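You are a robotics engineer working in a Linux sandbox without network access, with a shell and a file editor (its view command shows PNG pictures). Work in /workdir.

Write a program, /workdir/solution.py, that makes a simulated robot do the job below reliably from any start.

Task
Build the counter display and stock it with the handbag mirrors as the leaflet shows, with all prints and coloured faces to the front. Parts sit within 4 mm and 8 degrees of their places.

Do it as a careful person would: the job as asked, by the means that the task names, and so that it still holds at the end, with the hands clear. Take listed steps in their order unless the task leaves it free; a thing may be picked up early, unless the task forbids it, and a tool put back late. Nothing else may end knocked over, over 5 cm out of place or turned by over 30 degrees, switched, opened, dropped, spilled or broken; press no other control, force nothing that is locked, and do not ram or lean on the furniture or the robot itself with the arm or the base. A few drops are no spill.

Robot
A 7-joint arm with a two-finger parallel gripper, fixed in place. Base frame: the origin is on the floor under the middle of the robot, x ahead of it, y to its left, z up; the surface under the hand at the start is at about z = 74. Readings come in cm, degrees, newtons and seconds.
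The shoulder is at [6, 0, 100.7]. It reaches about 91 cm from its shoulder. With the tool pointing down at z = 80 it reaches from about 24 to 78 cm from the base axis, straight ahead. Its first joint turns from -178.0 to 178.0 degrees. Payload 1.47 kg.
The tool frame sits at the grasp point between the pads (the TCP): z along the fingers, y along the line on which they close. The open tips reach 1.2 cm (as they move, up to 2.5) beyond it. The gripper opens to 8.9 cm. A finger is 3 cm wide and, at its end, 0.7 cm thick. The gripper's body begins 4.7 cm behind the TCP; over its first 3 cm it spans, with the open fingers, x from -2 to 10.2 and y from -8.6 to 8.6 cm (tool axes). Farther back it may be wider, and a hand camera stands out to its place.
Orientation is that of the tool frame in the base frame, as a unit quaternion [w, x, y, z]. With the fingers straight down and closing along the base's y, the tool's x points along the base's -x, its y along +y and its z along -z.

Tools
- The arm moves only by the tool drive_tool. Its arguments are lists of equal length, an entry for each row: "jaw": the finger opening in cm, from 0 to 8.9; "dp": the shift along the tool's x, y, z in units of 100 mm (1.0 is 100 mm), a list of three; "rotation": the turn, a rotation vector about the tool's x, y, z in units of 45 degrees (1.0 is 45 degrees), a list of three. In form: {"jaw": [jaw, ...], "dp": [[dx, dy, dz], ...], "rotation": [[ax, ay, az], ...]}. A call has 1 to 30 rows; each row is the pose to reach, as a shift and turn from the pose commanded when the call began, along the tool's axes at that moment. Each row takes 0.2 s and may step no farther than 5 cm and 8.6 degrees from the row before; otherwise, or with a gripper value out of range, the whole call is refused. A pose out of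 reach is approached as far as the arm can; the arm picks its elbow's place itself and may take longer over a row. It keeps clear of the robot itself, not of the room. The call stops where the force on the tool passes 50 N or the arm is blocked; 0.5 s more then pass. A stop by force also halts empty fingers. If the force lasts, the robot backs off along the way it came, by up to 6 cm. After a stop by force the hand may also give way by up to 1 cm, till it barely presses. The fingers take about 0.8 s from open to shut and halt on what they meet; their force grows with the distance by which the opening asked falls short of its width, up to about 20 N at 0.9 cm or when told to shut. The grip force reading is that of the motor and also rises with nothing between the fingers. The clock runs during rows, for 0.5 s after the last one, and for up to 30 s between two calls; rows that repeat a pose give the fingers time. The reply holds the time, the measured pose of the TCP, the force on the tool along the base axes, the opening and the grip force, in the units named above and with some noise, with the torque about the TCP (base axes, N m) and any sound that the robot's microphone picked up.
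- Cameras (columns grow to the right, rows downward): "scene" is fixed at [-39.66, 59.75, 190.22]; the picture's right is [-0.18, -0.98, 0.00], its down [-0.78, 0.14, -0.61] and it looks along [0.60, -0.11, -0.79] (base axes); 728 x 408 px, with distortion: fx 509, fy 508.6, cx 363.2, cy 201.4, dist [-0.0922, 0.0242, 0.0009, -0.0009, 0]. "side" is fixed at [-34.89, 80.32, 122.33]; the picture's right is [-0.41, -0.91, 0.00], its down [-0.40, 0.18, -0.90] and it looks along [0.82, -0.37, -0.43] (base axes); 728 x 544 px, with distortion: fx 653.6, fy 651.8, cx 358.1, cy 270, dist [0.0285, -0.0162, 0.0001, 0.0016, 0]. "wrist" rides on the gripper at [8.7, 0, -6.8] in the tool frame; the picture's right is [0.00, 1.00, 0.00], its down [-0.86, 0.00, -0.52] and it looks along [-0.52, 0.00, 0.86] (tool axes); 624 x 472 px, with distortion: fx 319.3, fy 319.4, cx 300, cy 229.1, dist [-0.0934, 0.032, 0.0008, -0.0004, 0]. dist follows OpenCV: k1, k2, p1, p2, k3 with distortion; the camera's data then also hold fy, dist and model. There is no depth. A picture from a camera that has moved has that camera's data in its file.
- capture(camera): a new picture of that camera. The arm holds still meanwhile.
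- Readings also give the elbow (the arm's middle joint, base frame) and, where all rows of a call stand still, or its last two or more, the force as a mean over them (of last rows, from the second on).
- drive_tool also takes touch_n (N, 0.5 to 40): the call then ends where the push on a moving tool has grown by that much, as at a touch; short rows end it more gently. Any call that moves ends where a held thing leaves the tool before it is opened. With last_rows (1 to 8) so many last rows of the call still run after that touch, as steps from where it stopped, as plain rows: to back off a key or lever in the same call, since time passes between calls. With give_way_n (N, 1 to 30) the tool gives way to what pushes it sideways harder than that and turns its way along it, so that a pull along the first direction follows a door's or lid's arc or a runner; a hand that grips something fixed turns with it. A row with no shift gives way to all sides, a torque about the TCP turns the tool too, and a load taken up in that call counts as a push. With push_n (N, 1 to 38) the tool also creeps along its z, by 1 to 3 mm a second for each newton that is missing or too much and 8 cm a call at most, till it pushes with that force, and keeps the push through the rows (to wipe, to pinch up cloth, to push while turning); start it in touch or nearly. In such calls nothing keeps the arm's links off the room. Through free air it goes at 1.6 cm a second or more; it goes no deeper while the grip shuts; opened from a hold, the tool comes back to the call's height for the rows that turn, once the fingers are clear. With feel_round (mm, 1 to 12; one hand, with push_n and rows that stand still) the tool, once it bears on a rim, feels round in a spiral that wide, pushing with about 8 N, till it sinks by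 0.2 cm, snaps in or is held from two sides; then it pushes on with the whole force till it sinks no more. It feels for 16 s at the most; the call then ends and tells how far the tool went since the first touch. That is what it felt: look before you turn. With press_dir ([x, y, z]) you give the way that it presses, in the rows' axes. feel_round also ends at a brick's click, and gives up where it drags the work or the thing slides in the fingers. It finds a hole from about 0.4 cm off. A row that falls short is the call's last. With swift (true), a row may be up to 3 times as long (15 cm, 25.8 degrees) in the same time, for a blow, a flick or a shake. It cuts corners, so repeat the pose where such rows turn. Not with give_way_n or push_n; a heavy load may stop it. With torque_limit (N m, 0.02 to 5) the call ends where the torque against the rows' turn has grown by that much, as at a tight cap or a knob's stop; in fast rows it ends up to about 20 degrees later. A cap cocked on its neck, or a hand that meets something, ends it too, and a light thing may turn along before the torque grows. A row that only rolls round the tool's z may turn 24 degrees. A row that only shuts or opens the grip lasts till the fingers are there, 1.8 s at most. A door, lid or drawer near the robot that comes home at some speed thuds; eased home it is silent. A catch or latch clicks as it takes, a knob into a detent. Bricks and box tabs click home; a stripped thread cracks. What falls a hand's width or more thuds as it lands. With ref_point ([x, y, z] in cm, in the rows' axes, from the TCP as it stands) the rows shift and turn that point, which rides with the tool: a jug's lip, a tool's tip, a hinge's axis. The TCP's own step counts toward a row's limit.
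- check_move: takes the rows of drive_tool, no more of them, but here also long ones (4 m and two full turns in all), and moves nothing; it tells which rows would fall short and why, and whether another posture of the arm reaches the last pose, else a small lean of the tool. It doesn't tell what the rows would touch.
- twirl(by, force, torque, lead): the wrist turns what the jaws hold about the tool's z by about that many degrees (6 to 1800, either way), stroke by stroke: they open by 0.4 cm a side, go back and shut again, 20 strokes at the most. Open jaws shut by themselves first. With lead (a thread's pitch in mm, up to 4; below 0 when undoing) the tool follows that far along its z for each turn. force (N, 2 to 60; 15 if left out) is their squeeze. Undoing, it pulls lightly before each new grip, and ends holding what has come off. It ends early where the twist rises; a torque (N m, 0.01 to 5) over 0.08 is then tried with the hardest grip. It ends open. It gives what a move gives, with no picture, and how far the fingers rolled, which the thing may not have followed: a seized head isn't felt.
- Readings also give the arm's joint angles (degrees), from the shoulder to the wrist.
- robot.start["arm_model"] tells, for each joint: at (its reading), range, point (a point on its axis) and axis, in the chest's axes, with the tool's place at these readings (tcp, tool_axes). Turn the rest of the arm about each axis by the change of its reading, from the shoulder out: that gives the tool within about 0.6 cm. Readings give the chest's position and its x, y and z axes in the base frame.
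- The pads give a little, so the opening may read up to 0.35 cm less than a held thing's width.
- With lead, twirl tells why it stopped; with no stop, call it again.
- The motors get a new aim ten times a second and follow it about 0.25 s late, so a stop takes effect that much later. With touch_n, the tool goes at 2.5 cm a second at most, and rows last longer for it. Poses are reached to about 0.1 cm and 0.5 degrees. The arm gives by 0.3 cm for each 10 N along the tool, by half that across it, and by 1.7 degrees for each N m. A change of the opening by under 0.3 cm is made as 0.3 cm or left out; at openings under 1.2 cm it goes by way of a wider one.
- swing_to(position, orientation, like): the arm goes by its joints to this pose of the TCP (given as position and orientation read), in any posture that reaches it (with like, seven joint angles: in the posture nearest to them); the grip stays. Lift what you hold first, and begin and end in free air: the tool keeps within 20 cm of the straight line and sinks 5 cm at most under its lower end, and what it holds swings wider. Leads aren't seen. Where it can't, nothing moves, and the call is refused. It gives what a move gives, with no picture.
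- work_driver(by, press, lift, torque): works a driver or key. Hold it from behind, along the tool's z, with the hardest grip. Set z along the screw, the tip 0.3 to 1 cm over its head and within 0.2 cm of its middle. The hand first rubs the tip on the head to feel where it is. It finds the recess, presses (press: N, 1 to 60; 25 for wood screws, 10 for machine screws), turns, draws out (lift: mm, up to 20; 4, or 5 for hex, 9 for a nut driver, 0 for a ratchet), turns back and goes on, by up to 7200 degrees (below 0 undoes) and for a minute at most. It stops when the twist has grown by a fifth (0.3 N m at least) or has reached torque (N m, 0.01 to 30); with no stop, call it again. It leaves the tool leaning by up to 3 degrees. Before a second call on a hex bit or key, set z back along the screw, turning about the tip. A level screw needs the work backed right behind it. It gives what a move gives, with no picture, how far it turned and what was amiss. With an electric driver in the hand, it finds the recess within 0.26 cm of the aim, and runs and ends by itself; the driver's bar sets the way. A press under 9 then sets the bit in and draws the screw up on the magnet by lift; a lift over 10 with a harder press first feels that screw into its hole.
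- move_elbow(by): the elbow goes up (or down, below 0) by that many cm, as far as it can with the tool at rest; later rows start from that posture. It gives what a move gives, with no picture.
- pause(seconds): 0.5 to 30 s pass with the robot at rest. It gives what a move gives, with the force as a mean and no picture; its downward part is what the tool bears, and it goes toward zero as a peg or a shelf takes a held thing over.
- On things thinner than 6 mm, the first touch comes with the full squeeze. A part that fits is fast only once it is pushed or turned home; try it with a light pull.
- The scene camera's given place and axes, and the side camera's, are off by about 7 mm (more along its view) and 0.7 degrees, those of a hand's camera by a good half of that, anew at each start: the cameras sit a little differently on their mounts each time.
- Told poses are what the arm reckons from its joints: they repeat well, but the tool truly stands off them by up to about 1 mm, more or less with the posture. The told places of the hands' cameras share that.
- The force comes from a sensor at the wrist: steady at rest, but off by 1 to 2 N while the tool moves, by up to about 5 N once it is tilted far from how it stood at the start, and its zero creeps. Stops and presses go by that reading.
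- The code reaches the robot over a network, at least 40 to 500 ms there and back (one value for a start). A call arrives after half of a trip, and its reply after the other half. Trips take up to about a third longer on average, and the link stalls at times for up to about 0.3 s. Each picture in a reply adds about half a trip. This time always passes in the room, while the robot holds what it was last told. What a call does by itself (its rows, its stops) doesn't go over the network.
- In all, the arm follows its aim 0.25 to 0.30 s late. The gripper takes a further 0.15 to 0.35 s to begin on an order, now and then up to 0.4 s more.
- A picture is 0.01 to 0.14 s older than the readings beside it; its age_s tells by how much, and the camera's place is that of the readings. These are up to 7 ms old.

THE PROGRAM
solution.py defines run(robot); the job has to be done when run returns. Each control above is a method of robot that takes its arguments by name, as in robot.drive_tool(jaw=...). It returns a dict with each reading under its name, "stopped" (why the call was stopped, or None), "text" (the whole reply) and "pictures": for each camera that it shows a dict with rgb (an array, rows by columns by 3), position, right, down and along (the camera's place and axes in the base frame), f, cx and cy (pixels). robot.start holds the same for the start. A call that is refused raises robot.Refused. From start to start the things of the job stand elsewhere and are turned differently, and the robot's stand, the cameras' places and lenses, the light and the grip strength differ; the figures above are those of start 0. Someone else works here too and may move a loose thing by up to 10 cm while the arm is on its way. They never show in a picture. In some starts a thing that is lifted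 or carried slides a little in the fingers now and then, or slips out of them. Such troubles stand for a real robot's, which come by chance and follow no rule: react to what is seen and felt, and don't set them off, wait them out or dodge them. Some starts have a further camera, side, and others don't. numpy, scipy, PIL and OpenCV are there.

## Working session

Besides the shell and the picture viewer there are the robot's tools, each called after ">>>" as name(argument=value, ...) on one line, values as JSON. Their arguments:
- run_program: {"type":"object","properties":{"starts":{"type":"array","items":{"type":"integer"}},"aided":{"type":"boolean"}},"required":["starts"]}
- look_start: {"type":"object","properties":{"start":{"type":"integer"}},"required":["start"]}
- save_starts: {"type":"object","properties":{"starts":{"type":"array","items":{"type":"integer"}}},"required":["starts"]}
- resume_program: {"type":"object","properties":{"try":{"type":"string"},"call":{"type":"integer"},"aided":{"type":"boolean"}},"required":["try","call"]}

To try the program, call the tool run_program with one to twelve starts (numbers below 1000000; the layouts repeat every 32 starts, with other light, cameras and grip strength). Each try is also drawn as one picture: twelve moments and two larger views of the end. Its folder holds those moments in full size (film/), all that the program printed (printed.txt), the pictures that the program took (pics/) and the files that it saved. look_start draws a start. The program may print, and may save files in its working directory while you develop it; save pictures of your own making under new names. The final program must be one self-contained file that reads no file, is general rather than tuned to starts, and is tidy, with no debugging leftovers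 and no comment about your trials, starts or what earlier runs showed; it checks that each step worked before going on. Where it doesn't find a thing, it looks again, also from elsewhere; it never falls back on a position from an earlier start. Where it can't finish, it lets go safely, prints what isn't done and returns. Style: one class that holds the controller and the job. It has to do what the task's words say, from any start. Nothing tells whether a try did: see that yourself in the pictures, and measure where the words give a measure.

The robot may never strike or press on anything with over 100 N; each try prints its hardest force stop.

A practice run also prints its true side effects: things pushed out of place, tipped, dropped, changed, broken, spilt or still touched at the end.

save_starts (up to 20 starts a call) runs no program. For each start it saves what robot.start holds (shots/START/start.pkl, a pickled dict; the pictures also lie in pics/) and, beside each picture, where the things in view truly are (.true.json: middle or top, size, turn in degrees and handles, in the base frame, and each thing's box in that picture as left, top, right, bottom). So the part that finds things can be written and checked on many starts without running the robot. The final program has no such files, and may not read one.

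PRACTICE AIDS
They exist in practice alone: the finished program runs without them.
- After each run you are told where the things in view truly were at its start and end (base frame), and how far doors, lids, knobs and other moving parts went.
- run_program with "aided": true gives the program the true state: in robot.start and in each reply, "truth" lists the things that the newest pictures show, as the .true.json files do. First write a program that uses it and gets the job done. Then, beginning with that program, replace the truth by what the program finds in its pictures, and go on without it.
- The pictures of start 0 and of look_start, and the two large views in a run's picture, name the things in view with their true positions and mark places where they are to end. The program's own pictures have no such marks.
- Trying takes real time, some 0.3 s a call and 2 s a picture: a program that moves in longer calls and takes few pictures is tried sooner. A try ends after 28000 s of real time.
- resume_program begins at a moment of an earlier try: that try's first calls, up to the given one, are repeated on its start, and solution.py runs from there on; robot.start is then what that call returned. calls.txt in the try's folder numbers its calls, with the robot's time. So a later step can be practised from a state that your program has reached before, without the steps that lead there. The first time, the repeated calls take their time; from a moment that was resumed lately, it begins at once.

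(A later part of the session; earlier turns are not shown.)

```bash
cd /workdir && sed -n 1,420p dev/core.py
```

```text
"""Build the counter display and stock it with the handbag mirrors.

Lengths are in cm and poses are 4 x 4 matrices. Every thing has a model: sampled edges that
are fitted to the pictures, and boxes for occlusion and collision tests. A model's z is up and
its front (print, coloured face, low step) looks along its -y.
"""
from itertools import product
from types import SimpleNamespace

import cv2
import numpy as np
from scipy.spatial import cKDTree
from scipy.spatial.transform import Rotation

DEG = np.pi / 180


# ---------------------------------------------------------------- poses and boxes

def twist(d):
    """Pose from a shift and a rotation vector."""
    pose = np.eye(4)
    pose[:3, :3] = cv2.Rodrigues(np.array(d[3:], float))[0]
    pose[:3, 3] = d[:3]
    return pose


def untwist(pose):
    return np.r_[pose[:3, 3], Rotation.from_matrix(pose[:3, :3]).as_rotvec()]


def frame(x=0.0, y=0.0, z=0.0, yaw=0.0):
    return twist([x, y, z, 0, 0, yaw * DEG])


def turn(axis, degrees):
    return twist(np.r_[0, 0, 0, np.eye(3)["xyz".index(axis)] * degrees * DEG])


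def inv(pose):
    return np.linalg.inv(pose)


def apply(pose, points):
    return np.asarray(points, float) @ pose[:3, :3].T + pose[:3, 3]


def unit(v):
    return v / np.maximum(np.linalg.norm(v, axis=-1, keepdims=True), 1e-9)


def heading(v):
    return np.arctan2(v[1], v[0]) / DEG


def apart(a, b):
    """Distance (cm) and angle (degrees) between two poses."""
    d = untwist(inv(a) @ b)
    return np.linalg.norm(d[:3]), np.linalg.norm(d[3:]) / DEG


def between(a, b, shares):
    d = untwist(inv(a) @ b)
    return [a @ twist(d * s) for s in shares]


def box(x0, x1, y0, y1, z0, z1):
    """A box, as the map from the cube with corners at +-1."""
    lo, hi = np.array([x0, y0, z0], float), np.array([x1, y1, z1], float)
    return frame(*(lo + hi) / 2) @ np.diag(np.r_[np.abs(hi - lo) / 2, 1])


def beam(a, b, radius):
    """A box round the stretch from a to b."""
    z = unit(b - a)
    x = unit(np.cross(z, [0.01, 0.02, 1.0]))
    pose = np.eye(4)
    pose[:3] = np.c_[x * radius, np.cross(z, x) * radius, (b - a) / 2 + z * radius * 0.7, (a + b) / 2]
    return pose


def gap_between(first, second, far=6.0):
    """Smallest gap between two sets of boxes (separating axes); below 0 where they overlap."""
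    if not len(first) or not len(second):
        return far
    span_a, span_b = (np.abs(s[:, :3, :3]).sum(2) for s in (first, second))
    rough = np.abs(first[:, None, :3, 3] - second[None, :, :3, 3]) - span_a[:, None] - span_b[None]
    i, j = np.nonzero(rough.max(2) < far)
    if not len(i):
        return far
    a, b = (s[:, :3, :3].transpose(0, 2, 1) for s in (first[i], second[j]))
    axes = unit(np.concatenate([a, b, np.cross(a[:, :, None], b[:, None]).reshape(-1, 9, 3)], 1))
    gaps = np.abs(axes @ (first[i, :3, 3] - second[j, :3, 3])[:, :, None])[..., 0]
    gaps -= np.abs(axes @ np.concatenate([a, b], 1).transpose(0, 2, 1)).sum(2)
    gaps[np.linalg.norm(axes, axis=2) < 0.5] = -np.inf
    return min(far, gaps.max(1).min())


def grown(boxes, by):
    boxes = np.array(boxes).reshape(-1, 4, 4)
    half = np.linalg.norm(boxes[:, :3, :3], axis=1, keepdims=True)
    boxes[:, :3, :3] *= np.maximum(half + by, 0.01) / half
    return boxes


def within(points, boxes):
    """Which points lie in one of the boxes."""
    into = np.linalg.inv(boxes)
    return (np.abs(into[:, :3, :3] @ points.T + into[:, :3, 3:]) < 1).all(1).any(0)


def corners(boxes):
    return (boxes @ np.array(list(product((-1, 1), (-1, 1), (-1, 1), [1]))).T).transpose(0, 2, 1)[..., :3]


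def hidden(points, eye, boxes):
    """Which points lie behind one of the boxes, as seen from the eye."""
    if not len(boxes) or not len(points):
        return np.zeros(len(points), bool)
    into = np.linalg.inv(boxes)
    start = (into[:, :3, :3] @ eye + into[:, :3, 3])[:, :, None]
    way = into[:, :3, :3] @ (points - eye).T
    way[np.abs(way) < 1e-9] = 1e-9
    near, far = (-1 - start) / way, (1 - start) / way
    enter, leave = np.minimum(near, far).max(1), np.maximum(near, far).min(1)
    return ((enter < leave) & (enter < 1) & (leave > 0)).any(0)


# ---------------------------------------------------------------- models
# An edge sample is a row of point, tangent and radius; the radius is 0 on a sharp edge and,
# on a round bar, the signed distance from its axis to the outline.

def line(a, b, pitch=0.5, radius=0.0):
    a, b = np.array(a, float), np.array(b, float)
    n = max(1, int(np.linalg.norm(b - a) / pitch))
    shares = (np.arange(n)[:, None] + 0.75) / (n + 0.5)
    return np.c_[a + (b - a) * shares, np.tile(unit(b - a), (n, 1)), np.full(n, radius)]


def chain(points, pitch=0.5, radius=0.0):
    return np.vstack([line(a, b, pitch, radius) for a, b in zip(points[:-1], points[1:])])


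def bar(points, radius, pitch=0.5):
    return np.vstack([chain(points, pitch, radius), chain(points, pitch, -radius)])


def rim(x, y, z, length, width, pitch=0.5):
    signs = [(-1, -1), (1, -1), (1, 1), (-1, 1), (-1, -1)]
    return chain([(x + i * length / 2, y + j * width / 2, z) for i, j in signs], pitch)


def ring(x, y, z, radius, n=16):
    a = np.arange(n) * 2 * np.pi / n
    return np.c_[x + radius * np.cos(a), y + radius * np.sin(a), np.full(n, z), -np.sin(a), np.cos(a), 0 * a, 0 * a]


def slab(length, width, z0, z1, pitch=0.7):
    uprights = [line((i * length / 2, j * width / 2, z0), (i * length / 2, j * width / 2, z1), pitch)
                for i, j in product((-1, 1), repeat=2)]
    return np.vstack([rim(0, 0, z1, length, width, pitch), rim(0, 0, z0, length, width, 2 * pitch)] + uprights)


def moved(pose, edges):
    return np.c_[apply(pose, edges[:, :3]), edges[:, 3:6] @ pose[:3, :3].T, edges[:, 6]]


def model(edges, boxes, solid=None):
    """boxes lie within the thing and hide what is behind; solid encloses it."""
    return SimpleNamespace(edges=np.vstack(edges), boxes=np.array(boxes), solid=np.array(solid or boxes))


def plate(length, width, height, marks):
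    return model([slab(length, width, 0, height)] + marks, [box(-length / 2, length / 2, -width / 2, width / 2, 0, height)])


def side_model():
    outline = [(-6.3, 0), (-6.3, 1.9), (-2.1, 1.9), (-2.1, 4.9), (2.1, 4.9), (2.1, 7.9), (6.3, 7.9), (6.3, 0),
               (3, 0), (3, -1.05), (-3, -1.05), (-3, 0), (-6.3, 0)]
    edges = [chain([(x, y, z) for y, z in outline], 0.35) for x in (-0.4, 0.4)]
    edges += [line((-0.4, y, z), (0.4, y, z), 0.19) for y, z in outline[:-1]]
    boxes = [box(-0.4, 0.4, -3, 3, -1.2, 0.5)]
    for y, z in LEDGES:
        boxes += [box(-0.4, 0.4, y - 2.1, 6.3, 0, z), box(-0.4, 0.4, y - 0.5, y + 0.5, z - 0.5, z + 0.85)]
        edges += [rim(0, y, z + 0.82, 0.8, 1.0, 0.25)]
        edges += [line((-0.4, y + d, z), (0.4, y + d, z), 0.19) for d in (-0.5, 0.5)]
    return model(edges, boxes)


def post_model():
    edges = [bar([(0, 0, 0.2), (0, 0, 16.2)], 0.7), bar([(0, 0, 16.5), (0, 0, 19.0)], 0.32, 0.3),
             ring(0, 0, 0.15, 0.7, 24), ring(0, 0, 16.25, 0.68)]
    return model(edges, [box(-0.5, 0.5, -0.5, 0.5, 0, 16.3), box(-0.22, 0.22, -0.22, 0.22, 16, 19.3)],
                 [box(-0.68, 0.68, -0.68, 0.68, 0, 16.3), box(-0.32, 0.32, -0.32, 0.32, 16, 19.3)])


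def header_model():
    edges = [line((-7.7, y, z), (7.7, y, z)) for y in (-0.25, 0.25) for z in (0, 5.5)]
    for x in (-8.5, 8.5):
        edges += [bar([(x, 0, 0.1), (x, 0, 5.4)], 0.7), ring(x, 0, 5.47, 0.69), ring(x, 0, 0.05, 0.69)]
    board = [box(-8, 8, -0.25, 0.25, 0, 5.5)]
    return model(edges, *(board + [box(x - r, x + r, -r, r, 0, 5.5) for x in (-8.5, 8.5)] for r in (0.5, 0.7)))


def mirror_model(half_face):
    """half_face is the right half of the coloured face; a gold rim runs round it."""
    face, arch = (half + [(-x, z) for x, z in half[-2::-1]] for half in (
        half_face, [(1.58, 3.3), (1.56, 4.3), (1.44, 4.88), (1.13, 5.38), (0.63, 5.73), (0, 5.85)]))
    edges = [chain([(x, -0.5, z) for x, z in face], 0.25), bar([(x, 0.25, z) for x, z in arch], 0.125, 0.25),
             chain([(1.04 * x, 0.44, 1.08 * z - 0.12) for x, z in face], 0.4)]
    boxes = [box(-x, x, -0.47, 0.43, 0.3, z) for x, z in half_face if x > 0.5 and z > 1]
    return model(edges, boxes, [box(-2.9, 2.9, -0.5, 0.5, 0, 3.45), box(-1.7, 1.7, 0.1, 0.4, 3.45, 6.1)])


def card_model(width, blank, ink):
    """A card that leans back, with the (x, z) of spots that are white and of spots that are printed."""
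    lean, half = turn("x", -29), width / 2
    outline = [(-half, 0, 0), (half, 0, 0), (half, 0, 29.7), (-half, 0, 29.7), (-half, 0, 0)]
    card = model([moved(lean, chain(outline, 1.0))], [lean @ box(-half, half, 0, 0.6, 0, 29.7)],
                 [lean @ box(-half, half, 0, 12, 0, 29.7)])
    card.probes = [apply(lean, [(x, 0, z) for x, z in [*spots, *product((-edge, edge), (2, 5, 8, 11, 14))]])
                   for spots, edge in ((blank, half - 0.5), (ink, half + 1.3))]
    return card


LEDGES = [(-4.2, 1.9), (0.0, 4.9), (4.2, 7.9)]
DECK = 2.1
MODELS = {
    "base": plate(27, 20, DECK, [rim(x, 0, DECK, 0.96, 6.16, 0.3) for x in (-11.2, 11.2)]
                  + [rim(0, -8.2, DECK, 8.16, 0.54, 0.4)] + [ring(x, 8, DECK, 0.78, 20) for x in (-8.5, 8.5)]),
    "step": plate(25, 3.6, 1.8, [rim(x, 0, 1.8, 6.02, 1.18, 0.35) for x in (-6.7, 0, 6.7)]
                  + [rim(x, 0, 1.8, 0.96, 1.16, 0.3) for x in (-11.2, 11.2)]),
    "parts rack": plate(20, 14, 2.4, []),
    "mirror rack": plate(24, 12.5, 1.6, [rim(x, y, 1.6, 6.2, 1.3) for x in (-7.5, 0, 7.5) for y in (-4.2, 0, 4.2)]),
    "sign rack": plate(21.5, 9, 1.8, [rim(0, 2.2, 1.8, 18.8, 1.6)]),
    "ticket": model([slab(8, 0.37, 0, 3.2, 0.15)], [box(-4, 4, -0.185, 0.185, 0, 3.2)]),
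    "side": side_model(),
    "post": post_model(),
    "header": header_model(),
    "yellow": mirror_model([(0, 0.13), (2.55, 0.14), (2.73, 0.35), (2.62, 2.95), (2.45, 3.15), (0, 3.16)]),
    "blue": mirror_model([(0, 0.2), (1.0, 0.24), (2.0, 0.45), (2.5, 0.85), (2.73, 1.42), (2.62, 1.95), (2.3, 2.5),
                          (1.8, 2.88), (1.1, 3.08), (0, 3.18)]),
    "pink": mirror_model([(0, 0.13), (1.5, 0.15), (2.3, 0.27), (2.6, 0.6), (2.72, 1.35), (2.6, 2.0), (2.4, 2.55),
                          (2.0, 2.95), (1.3, 3.1), (0, 3.15)]),
    "leaflet": card_model(42, product(range(-18, 19, 4), (1.3, 11, 15)), product((-16, -8, 0, 8, 16), (4, 5, 6.5))),
    "plan": card_model(20.4, product((-9, -3.2, 3.2, 9), (7.5, 15.7)), product((-6.3, 0, 6.3), (2.1, 4.4, 10.3, 12.6))),
}

# What the racks hold at first; the mirrors' colours and the side that they face are read later.
CONTENTS = {
    "parts rack": [("side", frame(7, 0, 2.6)), ("side", frame(2, 0, 2.6)),
                   ("post", frame(-3.5, -1, 0.6)), ("post", frame(-6.7, 3.8, 0.6))],
    "sign rack": [("ticket", frame(0, -2.5, 0.9))],
    "mirror rack": [("pink", frame(x, y, 0.6)) for x in (-7.5, 0, 7.5) for y in (-4.2, 0, 4.2)],
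}
HEADER_SLOT = frame(0, 2.2, 0.5)
MIRRORS = ("yellow", "blue", "pink")
# Mean log red / green and log blue / green of the fronts, and of the blank and mirror backs.
TINTS = {"ticket": (1.65, -0.5), "header": (0.8, 0.2), "yellow": (0.63, -1.8), "blue": (-0.04, 0.07), "pink": (0.76, -0.31),
         "blank": (0.07, -0.12), "mirror": (0.87, -1.28)}
# Spots on the printed or coloured front.
FRONTS = {kind: np.array(list(product(np.linspace(-x, x, 9), [-y], np.linspace(*heights, 4)))) for kind, x, y, heights in (
    ("ticket", 3.2, 0.19, (1.4, 2.7)), ("header", 6.5, 0.25, (2, 4.8)), *((kind, 1.6, 0.5, (1.5, 2.6)) for kind in MIRRORS))}
NOWHERE = frame(z=-100)

# Ranges of log brightness, log red / green and log blue / green, all taken against the counter.
COLOURS = {
    "purple": [(-3, 0.2), (0.35, 1.5), (0.25, 1.3)], "dark": [(-5, -0.75), (-0.2, 0.25), (-0.2, 0.25)],
    "wood": [(-1.4, 0.9), (0.25, 0.7), (-1.1, -0.35)], "brass": [(-2.5, 0.2), (0.4, 1.3), (-3.5, -1.1)],
    "white": [(0.15, 3), (-0.2, 0.25), (-0.35, 0.25)], "red": [(-3, 0.3), (1.0, 5), (-0.6, 0.8)],
    "pink": [(-2.5, 1), (0.24, 3), (-0.35, 0.7)], "yellow": [(-2.5, 1), (0.2, 1.0), (-5, -1.3)],
    "blue": [(-3.5, 0.5), (-5, -0.3), (0.2, 3)],
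}
# The colours by which each thing is looked for, and which of its boxes have them.
WHOLE = slice(None)
LOOKS = {"base": {"purple": WHOLE}, "step": {"dark": WHOLE}, "side": {"white": WHOLE}, "post": {"brass": WHOLE},
         "header": {"white": slice(1), "brass": slice(1, 3)}, "ticket": {"white": WHOLE},
         **{rack: {"wood": WHOLE} for rack in CONTENTS}}


def log_colour(linear):
    red, green, blue = np.moveaxis(np.log(linear + 0.004), -1, 0)
    return np.stack([(red + green + blue) / 3, red - green, blue - green], -1)


def likeness(colours, name):
    """How well the colours, taken against the counter, match the named one: 0 to 1."""
    low, high = np.array(COLOURS[name], np.float32).T
    return np.clip((np.minimum(colours - low, high - colours) / (0.3, 0.1, 0.14)).min(-1) + 0.5, 0, 1)


# The hand camera's place on the tool.
MOUNT = frame(8.66, 0, -6.85) @ turn("y", -31.16) @ turn("z", 90)


def finger_reach(gap):
    """How far the finger tips stand beyond the TCP."""
    return np.sqrt(5.5 ** 2 - (gap / 2 - 0.9) ** 2) - 3.0


def hand_boxes(gap):
    """The gripper in the tool frame; the first eight boxes are the fingers and their links."""
    tip, pad = finger_reach(gap), gap / 2
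    boxes = []
    for width, out, z0, z1 in ((1.52, 0.72, -1.3, 0), (1.52, 1.28, -4.0, -1.3), (1.75, 2.1, -5.2, -3.9), (1.75, 3.3, -6.2, -5.2)):
        boxes += [box(-width, width, s * pad, s * (pad + out), tip + z0, tip + z1) for s in (-1, 1)]
    links = 5.1 + 0.4 * gap
    boxes += [box(-1.75, 1.75, s * pad, s * links, -8.5, tip - 6.2) for s in (-1, 1)]
    return np.array(boxes + [
        box(-2.1, 2.1, -5.3, 5.3, -7.7, -4.7), box(-3.2, 3.2, -5.0, 5.0, -11, -7.7), box(-3.9, 3.9, -4.7, 4.7, -25, -11),
        box(-5.6, -3.3, -1.8, 1.8, -12.4, -8.2), box(7.2, 10.9, -2.2, 2.2, -9.9, -5.9), box(3.3, 9, -1.2, 1.2, -13.5, -8.5)])


def downward(azimuth, tilt=0.0):
    """Tool orientation: the camera looks towards azimuth, and the fingers lean that way by tilt."""
    return turn("z", azimuth) @ turn("y", 180 - tilt)


def grips(point, azimuths, width, opening, bite, cost=0.0, axes=np.eye(4)):
    """Ways to pinch a thing at the point, at every tilt; the tips reach bite beyond it."""
    pinch = frame(z=finger_reach(width) - bite)
    return [SimpleNamespace(tool=frame(*point) @ axes @ downward(azimuth, tilt) @ inv(pinch), pinch=pinch,
                            width=width, opening=opening, cost=cost)
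            for azimuth in azimuths for tilt in range(-130, 131, 10)]


HANDLE_GRIPS = grips((0, 0.25, 4.7), [90], 3.4, 4.8, 0.95) + grips((0, 0.25, 4.7), [-90], 3.4, 4.8, 0.95, 2.0)
GRIPS = {
    "side": [g for y, z, bite, cost in ((3.7, 6.2, 1.5, 0), (0.8, 3.5, 1.5, 0.3), (-1.4, 3.0, 1.3, 0.4), (-3.6, 1.6, 0.6, 0.8))
             for g in grips((0, y, z), [90, -90], 0.8, 2.4, bite, cost)]
            + grips((0, 4.2, 6.9), [0, 180], 4.2, 5.4, 0.8, 0.6),
    "step": [g for x in (0, 2.5, -2.5, 5, -5) for opening in (5.2, 4.3)
             for g in grips((x, 0, 1.0), [0, 180], 3.6, opening, 0.65, 0.04 * x * x + 0.5 * (5.2 - opening))],
    "post": grips((0, 0, 14.4), range(0, 360, 30), 1.4, 3.2, 1.6),
    "ticket": grips((0, 0, 2.4), [0, 180], 0.37, 1.5, 0.75),
    "header": [g for x in (0, 3, -3) for g in grips((x, 0, 4.2), [0, 180], 0.5, 2.6, 1.3, 0.1 * x * x)],
    "yellow": HANDLE_GRIPS, "blue": HANDLE_GRIPS, "pink": HANDLE_GRIPS,
}
# How deep each part goes into its seat, and the turns about z that leave it as it was.
DEPTH = {"side": 1.1, "step": 1.0, "post": 1.4, "ticket": 1.0, "header": 3.0, "yellow": 1.2, "blue": 1.2, "pink": 1.2}
SYMMETRY = {"step": (0, 180), "post": range(0, 360, 30)}
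# The leaflet's rows from the top, left to right as seen from the front.
ROWS = {"top": ("pink", "yellow", "blue"), "middle": ("blue", "pink", "yellow"), "bottom": ("yellow", "blue", "pink")}
STANDOFF = 7.0
# Where a seat is felt for, in cm along the pads and across them.
SEARCH = 0.11 * np.array([(0, 0), (1, 0), (-1, 0), (0, 1), (0, -1), (1, 1), (-1, -1), (1, -1), (-1, 1),
                          (2.2, 0), (-2.2, 0), (0, 2), (0, -2), (3.4, 0), (-3.4, 0)])


class Trouble(Exception):
    """A step did not work; lost is the thing that has to be looked for, if any."""

    def __init__(self, text, lost=None):
        super().__init__(text)
        self.lost = lost


class DisplayBuilder:
    """The controller and the job."""

    def __init__(self, robot):
        self.robot = robot
        self.random = np.random.default_rng(0)
        self.hand = SimpleNamespace(kind="hand", on=None, rel=np.eye(4))
        self.things = []
        self.table = 74.0
        self.counter = np.zeros(3)
        self.mount_error = np.eye(4)
        self.take_reply(robot.start)
        self.aim, self.jaw = self.tool, min(self.gap, 8.9)
        arm, chest = robot.start["arm_model"], np.eye(4)
        chest[:3] = np.c_[np.array(robot.start["chest axes"]).T, robot.start["chest position"]]
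        self.arm = SimpleNamespace(
            at=np.array(arm["at"]) * DEG, range=np.array(arm["range"]) * DEG, points=apply(chest, arm["point"]),
            axes=unit(np.array(arm["axis"]) @ chest[:3, :3].T),
            tool=chest @ np.r_[np.c_[np.array(arm["tool_axes"]).T, arm["tcp"]], [[0, 0, 0, 1]]])
        self.shoulder = self.arm.points[1]

    # ------------------------------------------------------------ the things

    def add(self, kind, rel, on=None):
        thing = SimpleNamespace(kind=kind, model=MODELS[kind], rel=rel, on=on, placed=False)
        self.things.append(thing)
        return thing

    def pose(self, thing):
        return thing.rel if thing.on is None else self.pose(thing.on) @ thing.rel

    def put(self, thing, pose, on):
        thing.on, thing.rel = on, pose if on is None else inv(self.pose(on)) @ pose

    def riders(self, thing):
        return [t for t in self.things if t.on is thing]

    def of_kind(self, *kinds):
        return [t for t in self.things if t.kind in kinds]

    def family(self, thing):
        return [thing] + [t for rider in self.riders(thing) for t in self.family(rider)]

    def root(self, thing):
        return thing if thing.on is None else self.root(thing.on)

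    def obstacles(self, but=()):
        boxes = [self.pose(t) @ t.model.solid for t in self.things
                 if t.on is not self.hand and not any(t is b for b in but)]
        return np.concatenate(boxes + [[box(-150, 150, -150, 150, 0, self.table)]])

    # ------------------------------------------------------------ kinematics

    def forward(self, joints):
        """Tool pose, and a point and the direction of each joint axis."""
        pose, points, axes = np.eye(4), [], []
        for point, axis, angle in zip(self.arm.points, self.arm.axes, joints - self.arm.at):
            points.append(apply(pose, point))
            axes.append(pose[:3, :3] @ axis)
            step = twist([0, 0, 0, *(axis * angle)])
            step[:3, 3] = point - step[:3, :3] @ point
            pose = pose @ step
        return pose @ self.arm.tool, np.array(points), np.array(axes)
```

```bash
cd /workdir && sed -n 420,800p dev/core.py
```

```text
        return pose @ self.arm.tool, np.array(points), np.array(axes)

    def inverse(self, goal, seed):
        """Joints near the seed that reach the goal with the elbow up and off the stops, or None."""
        low, high = self.arm.range.T + [[10 * DEG], [-10 * DEG]]
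        low[1], low[3] = -60 * DEG, 25 * DEG
        joints = np.clip(seed, low, high)
        for count in range(40):
            pose, points, axes = self.forward(joints)
            error = np.r_[goal[:3, 3] - pose[:3, 3], 30 * cv2.Rodrigues(goal[:3, :3] @ pose[:3, :3].T)[0].ravel()]
            jacobian = np.r_[np.cross(axes, pose[:3, 3] - points).T, 30 * axes.T]
            free = np.ones(7)
            for _ in range(2):
                step = free * (jacobian.T @ np.linalg.solve(jacobian * free @ jacobian.T + np.eye(6), error))
                free *= ~((joints <= low) & (step < 0) | (joints >= high) & (step > 0))
            if count < 25 and free.all():
                spare = np.linalg.svd(jacobian)[2][-1]
                step -= spare * (spare @ (joints * [0, 0, 0.7, 0, 0.2, 0, 0]))
            step = np.clip(joints + step * min(1, 0.4 / max(np.abs(step).max(), 1e-9)), low, high) - joints
            if np.abs(step).max() < 0.002:
                break
            joints = joints + step
        return joints if np.linalg.norm(error) < 0.15 else None

    def strain(self, joints):
        """How awkward a posture is: a swung elbow, a stretched arm, joints near their stops."""
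        near = np.clip(0.45 - np.minimum(joints - self.arm.range[:, 0], self.arm.range[:, 1] - joints), 0, None)
        swung = 0.3 * (joints[2] ** 2 + joints[4] ** 2) + 2 * (np.sin(joints[1]) * np.sin(joints[2])) ** 2
        return swung + 6 * near @ near + 6 * max(0, 0.8 - joints[3]) ** 2

    def posture(self, goal):
        """The least awkward joints that reach the goal, or None."""
        flange = apply(goal, [0, 0, -24.7]) - self.shoulder
        if np.linalg.norm(flange) > 72.5:
            return None
        azimuth = heading(flange)
        roll = (azimuth - heading(goal[:3, 1]) + 90) % 360 - 180
        seeds = [(0, roll)] if abs(roll) < 140 else [(60, 165), (-60, -165), (-60, 165), (60, -165), (0, roll)]
        found = [self.inverse(goal, np.array([azimuth - 0.7 * swivel, 15, swivel, 110, 0, 60, wrist]) * DEG)
                 for swivel, wrist in seeds]
        return min((q for q in found if q is not None), key=self.strain, default=None)

    # ------------------------------------------------------------ moving

    def take_reply(self, reply):
        w, x, y, z = reply["orientation"]
        self.hand.rel = twist(np.r_[reply["position"], Rotation.from_quat([x, y, z, w]).as_rotvec()])
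        self.joints = np.array(reply["joint angles"]) * DEG
        self.gap = reply["finger_gap"]
        self.force = np.array(reply.get("mean force", reply["ft_force"]))
        self.stopped = reply["stopped"]
        return reply

    @property
    def tool(self):
        return self.hand.rel

    def follow(self, poses, **options):
        """Drive through the poses; False if the arm was stopped on the way."""
        for first in range(0, len(poses), 30):
            path = [self.aim, *poses[first:first + 30]]
            rows = np.array([untwist(inv(self.aim) @ p) for p in path[1:]])
            self.take_reply(self.robot.drive_tool(
                jaw=[self.jaw] * len(rows), dp=(rows[:, :3] / 10).tolist(),
                rotation=(rows[:, 3:] / (45 * DEG)).tolist(), **options))
            self.aim = path[-1]
            if self.stopped:
                way = [p for a, b in zip(path, path[1:]) for p in between(a, b, np.linspace(0, 1, 20))]
                self.aim = min(way, key=lambda p: np.linalg.norm((p - self.tool)[:3]))
            if np.any(np.array(apart(self.aim, self.tool)) > (0.6, 2.5)):
                self.aim = self.tool
            if self.stopped:
                return False
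        return True

    def glide(self, goal, pace=3.0, **options):
        """Move straight to the goal, by at most pace cm a row, and come to rest there."""
        distance, angle = apart(self.aim, goal)
        n = int(max(distance / pace, angle / 6.0)) + 1
        shares = np.arange(1, n + 1) / n
        if n > 1 and pace > 1:
            shares = np.cumsum(np.r_[0.5, np.ones(n - 1), 0.5]) / n
        return self.follow(between(self.aim, goal, [*shares, 1]), **options)

    def set_jaw(self, opening):
        self.jaw = float(opening)
        self.follow([self.aim])

    def clearance(self, poses, obstacles, gap=None, load=None):
        """Smallest gap between the obstacles and the hand, with its load, at these poses."""
        body = hand_boxes(self.gap if gap is None else gap)
        if load is None:
            load = [t.rel @ t.model.solid for t in self.riders(self.hand)]
        body = np.concatenate([body, *load])
        return gap_between((np.array(poses)[:, None] @ body).reshape(-1, 4, 4), obstacles)

    def link_clearance(self, postures, obstacles):
        boxes = []
        for joints in postures:
            points = self.forward(joints)[1]
            boxes += [beam(points[3], points[4], 6.5), beam(points[4], points[6], 5.0)]
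        return gap_between(np.array(boxes), obstacles)

    def raised(self, pose, joints, height):
        """The pose lifted to a height, and drawn in as far as the arm's reach needs."""
        if pose[2, 3] >= height:
            return pose, joints
        inward = unit((self.shoulder - pose[:3, 3]) * [1, 1, 0])
        for draw in range(0, 28, 3):
            lifted = frame(*inward * draw + [0, 0, height - pose[2, 3]]) @ pose
            found = self.inverse(lifted, joints)
            if found is not None and found[3] > min(joints[3] - 0.05, 0.5):
                return lifted, found
        return None, None

    def route(self, goal, end):
        """Lift-off pose and joints, and those over the goal, of the lowest clear swing; or None."""
        obstacles, best = self.obstacles(), (0.0, None)
        ends = [min(1.5, self.clearance([p], obstacles) - 0.3) for p in (self.tool, goal)]
        for height in np.arange(min(self.tool[2, 3], goal[2, 3]), self.table + 56, 4.0):
            (start, first), (over, last) = self.raised(self.tool, self.joints, height), self.raised(goal, end, height)
            if start is None or over is None:
                continue
            if any(self.clearance(between(low, high, np.linspace(0, 1, 14)), obstacles) < need
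                   for low, high, need in zip((self.tool, goal), (start, over), ends)):
                continue
            postures = np.linspace(first, last, 3 + int(np.abs((last - first) * [1, 1, 1, 1, 0.5, 0.5, 0.3]).max() / 0.03))
            room = min(self.clearance([self.forward(q)[0] for q in postures], obstacles),
                       self.link_clearance(postures[::3], obstacles) + 1)
            if room > 4.0:
                return start, first, over, last
            if room > best[0] + 0.5:
                best = room, (start, first, over, last)
        return best[1]

    def swing(self, goal, end):
        """Go by the joints, in legs short enough to stay close to the planned arc."""
        legs = int(np.abs(end - self.joints)[:4].max() / (65 * DEG)) + 1
        for joints in np.linspace(self.joints, end, legs + 1)[1:]:
            pose = goal if np.allclose(joints, end) else self.forward(joints)[0]
            x, y, z, w = Rotation.from_matrix(pose[:3, :3]).as_quat().tolist()
            try:
                self.take_reply(self.robot.swing_to(position=pose[:3, 3].tolist(), orientation=[w, x, y, z],
                                                    like=(joints / DEG).tolist()))
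                self.aim = self.tool if self.stopped else pose
            except self.robot.Refused:
                n = int(np.abs(joints - self.joints).sum() / (4 * DEG)) + 2
                self.follow([self.forward(q)[0] for q in np.linspace(self.joints, joints, n)[1:]])
            if self.stopped:
                return False
        return True

    def travel(self, goal):
        """Bring the hand to the goal, clear of everything that is known."""
        end = self.posture(goal)
        if end is None:
            raise Trouble("a pose is out of reach")
        obstacles = self.obstacles()
        need = min(2.0, self.clearance([self.tool, goal], obstacles) - 0.3)
        if np.abs(end - self.joints).max() < 35 * DEG and \
                self.clearance(between(self.tool, goal, np.linspace(0, 1, 20)), obstacles) > need:
            done = self.glide(goal)
        else:
            route = self.route(goal, end)
            if route is None:
                raise Trouble("there is no clear way")
            start, _, over, last = route
            done = (apart(self.tool, start)[0] < 0.3 or self.glide(start)) and self.swing(over, last) and self.glide(goal)
        if not done or apart(self.tool, goal)[0] > 1.0:
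            raise Trouble(f"the arm did not arrive ({self.stopped})")

    # ------------------------------------------------------------ pictures and model fitting

    def view_from(self, picture, on_hand):
        told = np.eye(4)
        u, _, vt = np.linalg.svd(np.array([picture["right"], picture["down"], picture["along"]]).T)
        told[:3] = np.c_[u @ vt, picture["position"]]
        rgb = np.asarray(picture["rgb"])
        linear = cv2.GaussianBlur((rgb.astype(np.float32) / 255) ** 2.2, (0, 0), 0.65)
        return SimpleNamespace(
            rgb=rgb, linear=linear, told=told, on_hand=on_hand, tool=told @ inv(MOUNT) if on_hand else self.tool,
            gap=self.gap, focal=np.array([picture["f"], picture.get("fy", picture["f"])]),
            centre=np.array([picture["cx"], picture["cy"]]), dist=picture.get("dist", np.zeros(5)), maps=None)

    def snap(self, camera="wrist"):
        view = self.view_from(self.robot.capture(camera=camera)["pictures"][camera], camera == "wrist")
        self.hand.rel = view.tool
        return view

    def camera(self, view):
        return view.told @ self.mount_error if view.on_hand else view.told

    def project(self, view, points, border=3):
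        """Pixels of the points, and which of them are in the picture."""
        local = apply(inv(self.camera(view)), points)
        x, y = (local[..., k] / np.maximum(local[..., 2], 0.1) for k in (0, 1))
        k1, k2, p1, p2 = view.dist[:4]
        r = np.minimum(x * x + y * y, 4)
        gain = 1 + k1 * r + k2 * r * r
        pixels = np.stack([x * gain + 2 * p1 * x * y + p2 * (r + 2 * x * x),
                           y * gain + p1 * (r + 2 * y * y) + 2 * p2 * x * y], -1) * view.focal + view.centre
        size = np.array(view.rgb.shape[1::-1])
        return pixels, (local[..., 2] > 1) & ((pixels > border) & (pixels < size - 1 - border)).all(-1)

    def blockers(self, view, but=()):
        """Boxes that hide things in this view."""
        boxes = [view.tool @ grown(hand_boxes(view.gap)[:-2], 0.12)]
        for thing in self.things:
            if not any(thing is b for b in but):
                pose = view.tool @ thing.rel if thing.on is self.hand else self.pose(thing)
                boxes.append(pose @ grown(thing.model.boxes, 0.08))
        return np.concatenate(boxes)

    def outline(self, view, edges, boxes):
        """The edge samples that the view shows: points, pixels, normals and pixel gradients."""
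        camera = self.camera(view)
        points = edges[:, :3] + edges[:, 6:] * unit(np.cross(edges[:, 3:6], edges[:, :3] - camera[:3, 3]))
        pixels, shown = self.project(view, points, 5)
        along = self.project(view, points + 0.01 * edges[:, 3:6])[0] - pixels
        scale = 0.01 * view.focal[0] / np.linalg.norm(points - camera[:3, 3], axis=1)
        shown &= np.linalg.norm(along, axis=1) > 0.2 * scale
        shown[shown] = ~hidden(points[shown], camera[:3, 3], boxes)
        points, pixels, normals = points[shown], pixels[shown], unit(along[shown]) @ [[0, 1], [-1, 0]]
        trust = np.ones(len(points))
        if len(points):
            i, j = cKDTree(pixels).query_pairs(7, output_type="ndarray").T
            across = np.abs(((pixels[i] - pixels[j]) * normals[i]).sum(1))
            crowded = (np.abs((normals[i] * normals[j]).sum(1)) > 0.97) & (across > 0.5) & (across < 2.8)
            trust[np.r_[i[crowded], j[crowded]]] = 0.2
        slope = np.stack([self.project(view, points + 0.01 * axis)[0] - pixels for axis in np.eye(3)], 2) / 0.01
        return SimpleNamespace(points=points, pixels=pixels, normals=normals, slope=slope, trust=trust)

    @staticmethod
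    def pixel_motion(seen, axes):
        """Pixel shift of each sample per unit of shift and turn along the given frame's axes."""
        spin = np.cross(axes[:3, :3].T[None], (seen.points - axes[:3, 3])[:, None]).transpose(0, 2, 1)
        return np.concatenate([seen.slope @ axes[:3, :3], seen.slope @ spin], 2)

    @staticmethod
    def nearest_edges(view, seen, reach):
        """Offset (px) along each normal to the likeliest edge in the picture, and its strength, 0 to 1."""
        steps = np.arange(-np.ceil(reach) - 1, np.ceil(reach) + 1.1, 0.5)
        across = seen.pixels[:, None] + seen.normals[:, None] * steps[:, None]
        along = seen.normals[:, None] @ [[0, 1], [-1, 0]]
        profile = sum(cv2.remap(view.linear, (across + k * along).astype(np.float32), None, cv2.INTER_LINEAR,
                                borderMode=cv2.BORDER_REPLICATE) for k in (-2, -1, 0, 1, 2)) / 5
        rise = profile[:, 2:] - profile[:, :-2]
        contrast = 116 * np.linalg.norm(rise / (profile[:, 2:-2].max(1, keepdims=True) * 0.1 + profile[:, 1:-1] + 0.004) ** 0.545, axis=2)
        rise, steps = np.linalg.norm(rise, axis=2), steps[1:-1]
        peak = (rise[:, 1:-1] >= rise[:, :-2]) & (rise[:, 1:-1] > rise[:, 2:])
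        merit = peak * contrast[:, 1:-1] / (contrast[:, 1:-1] + 20) * np.exp(-(steps[1:-1] / reach) ** 2)
        rows, best = np.arange(len(merit)), merit.argmax(1) + 1
        before, top, after = (rise[rows, best + k] for k in (-1, 0, 1))
        offset = steps[best] + np.clip(0.25 * (before - after) / np.minimum(before - 2 * top + after, -1e-9), -0.5, 0.5)
        strength = contrast[rows, best] * (merit.max(1) > 0)
        return offset, strength ** 2 / (strength ** 2 + 25)

    @staticmethod
    def edge_maps(view):
        """Edge evidence for eight directions of the normal, at three degrees of blur."""
        if view.maps is None:
            image = cv2.GaussianBlur(view.rgb.astype(np.float32), (0, 0), 0.9)
            gx, gy = (cv2.Sobel(image, cv2.CV_32F, *d, scale=1 / 8) for d in ((1, 0), (0, 1)))
            xx, xy, yy = (gx * gx).sum(2), (gx * gy).sum(2), (gy * gy).sum(2)
            angle, strength = np.arctan2(2 * xy, xx - yy), (xx + yy) / (xx + yy + 60)
            view.maps = np.empty((3, 8, *angle.shape), np.float16)
            for k in range(8):
                layer = strength * np.clip(np.cos(angle - k * np.pi / 4), 0, 1) ** 3
                clutter = cv2.blur(layer, (31, 31))
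                for level, blur in enumerate((4.0, 2.0, 0.8)):
                    view.maps[level, k] = cv2.GaussianBlur(layer, (0, 0), blur) - 0.7 * clutter
        return view.maps

    def best_shift(self, sights, spread):
        """Search the spread for the small motion that lays the samples on the most edges."""
        tracks = []
        for view, seen, motion in sights:
            pick = self.random.permutation(len(motion))[:160]
            layer = np.round(np.arctan2(*seen.normals[pick].T[::-1]) / (np.pi / 8)).astype(int) % 8
            tracks.append((self.edge_maps(view), layer, seen.pixels[pick], motion[pick], seen.trust[pick] ** 0.3))
        total = sum(track[4].sum() for track in tracks)
        shifts = np.r_[np.zeros((1, 6)), self.random.uniform(-2.2, 2.2, (4000, 6)) * spread]
        for level, keep, scatter in ((0, 60, 0.35), (1, 30, 0.18), (1, 15, 0.08), (2, 8, 0.04), (2, 1, 0)):
            score = -0.004 * ((shifts / spread) ** 2).sum(1)
            for maps, layer, pixels, motion, trust in tracks:
                spots = np.clip(pixels[:, :, None] + motion @ shifts.T + 0.5, 0, np.array(maps.shape[:1:-1])[:, None] - 1).astype(int)
                score += trust @ maps[level, layer[:, None], spots[:, 1], spots[:, 0]].astype(np.float32) / total
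            shifts = shifts[np.argsort(-score)[:keep]]
            best = shifts[0]
            shifts = np.r_[shifts, np.repeat(shifts, 1500 // keep, 0) + self.random.normal(0, scatter, (1500 // keep * keep, 6)) * spread]
        return best

    def fit(self, group, views, spread, axes=None, start=None, calibrate=False):
        """Fit group[0], with the other things of the group riding along, to the views.

        spread is the doubt in its pose (cm and degrees) along the axes, which are its own
        unless given; for a held thing, poses are in the tool frame. Returns the pose, the share
        of edges found, how many were in sight, and the doubt that remains.
        """
        thing, held = group[0], group[0].on is self.hand
        rels = [inv(self.pose(thing)) @ self.pose(t) for t in group]
        edges = np.vstack([moved(rel, t.model.edges) for rel, t in zip(rels, group)])
        boxes = grown(np.concatenate([rel @ t.model.boxes for rel, t in zip(rels, group)]), -0.015)
        pose = prior = start if start is not None else thing.rel if held else self.pose(thing)
        axes = prior if axes is None else axes
        spread = np.array(spread, float) * [1, 1, 1, DEG, DEG, DEG]
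        doubt = np.r_[spread, 0.4, 0.4, 0.5, 0.6 * DEG, 0.6 * DEG, 0.6 * DEG] if calibrate else spread
        others = [self.blockers(view, group) for view in views]

        def sights():
            for view, blockers in zip(views, others):
                origin = view.tool if held else np.eye(4)
                seen = self.outline(view, moved(origin @ pose, edges), np.concatenate([origin @ pose @ boxes, blockers]))
                if len(seen.points):
                    yield view, seen, self.pixel_motion(seen, origin @ axes)

        first = list(sights())
        if sum(len(motion) for _, _, motion in first) < 12:
            return SimpleNamespace(pose=pose, share=0.0, count=0, doubt=np.diag(spread ** 2))
        blur = max(np.percentile(np.linalg.norm(motion * spread, axis=(1, 2)), 80) for _, _, motion in first)
        if blur > 2.5 and not calibrate:
            pose = axes @ twist(self.best_shift(first, spread)) @ inv(axes) @ pose
        for reach in (6, 5, 4, 3, 2, 2) if calibrate else (4, 3, 2, 1.6, 1.6):
            rows, offsets, weights, trust = [np.zeros((0, len(doubt)))], [[]], [[]], [[]]
            for view, seen, motion in sights():
                lead = np.zeros(seen.pixels.shape)
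                if reach == 6:
                    lead = motion @ self.best_shift([(view, seen, motion)], np.array([0.7, 0.7, 0.5, 0.005, 0.005, 0.015]))
                if calibrate:
                    motion = np.concatenate([motion, -self.pixel_motion(seen, self.camera(view))], 2)
                seen.pixels += lead
                offset, strength = self.nearest_edges(view, seen, reach)
                offset += (lead * seen.normals).sum(1)
                rows.append((seen.normals[:, :, None] * motion).sum(1))
                offsets.append(offset), weights.append(strength), trust.append(seen.trust)
            rows, offsets, weights, trust = (np.concatenate(v) for v in (rows, offsets, weights, trust))
            drift = np.r_[untwist(inv(axes) @ pose @ inv(prior) @ axes), untwist(self.mount_error)][:len(doubt)]
            step = np.zeros(len(doubt))
            for _ in range(4):
                miss = offsets - rows @ step
                weight = weights * trust / (1 + (miss / (0.3 * reach)) ** 2) ** 1.5 / (0.6 ** 2 * max(1, len(rows) / 150))
                normal = rows.T @ (rows * weight[:, None]) + np.diag(doubt ** -2)
                step = np.linalg.solve(normal, rows.T @ (weight * offsets) - drift / doubt ** 2)
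            pose = axes @ twist(step[:6]) @ inv(axes) @ pose
            if calibrate:
                self.mount_error = self.mount_error @ twist(step[6:])
        share = (trust * weights * np.exp(-(miss / 1.1) ** 4)).sum() / max(trust.sum(), 1)
        return SimpleNamespace(pose=pose, share=share, count=len(rows), doubt=np.linalg.inv(normal)[:6, :6])

    def vantage(self, target, azimuth, pitch, distance):
        """Tool pose from which the hand camera looks at the target, pitch degrees down."""
        tool = downward(azimuth, 58.84 - pitch)
        camera = tool @ MOUNT
        return frame(*(np.asarray(target) - camera[:3, 2] * distance - camera[:3, 3])) @ tool

    # ------------------------------------------------------------ finding things

    def overview(self, azimuths, radius=47.0):
        """Pictures from high above the counter, in these directions from the shoulder."""
        views = []
        for azimuth in azimuths:
            spot = apply(frame(*self.shoulder[:2], self.table, azimuth), [radius + 9, 0, 0])
            self.travel(self.vantage(spot, azimuth + 180, 100, 52))
            views.append(self.snap())
        return views

    def look_at(self, target, azimuth, pitch, distance):
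        """A picture of the target from as near to the wished side as the arm can safely come; or None."""
        obstacles = self.obstacles()
        for swing, steeper, farther in sorted(product((0, 20, -20, 45, -45), (0, 12, 25), (0, 6, 13)),
                                              key=lambda c: abs(c[0]) + 1.5 * c[1] + 3 * c[2]):
            tool = self.vantage(target, azimuth + swing, min(pitch + steeper, 100), distance + farther)
            if np.linalg.norm((tool[:3, 3] - self.shoulder)[:2]) < 68 and self.clearance([tool], obstacles) > 3.5:
                joints = self.posture(tool)
                if joints is not None and self.strain(joints) < 3 and self.link_clearance([joints], obstacles) > 3:
                    self.travel(tool)
                    return self.snap()
        return None

    def colours_at(self, view, points, but=()):
        """Colours, taken against the counter, of those of the points that the view shows."""
```

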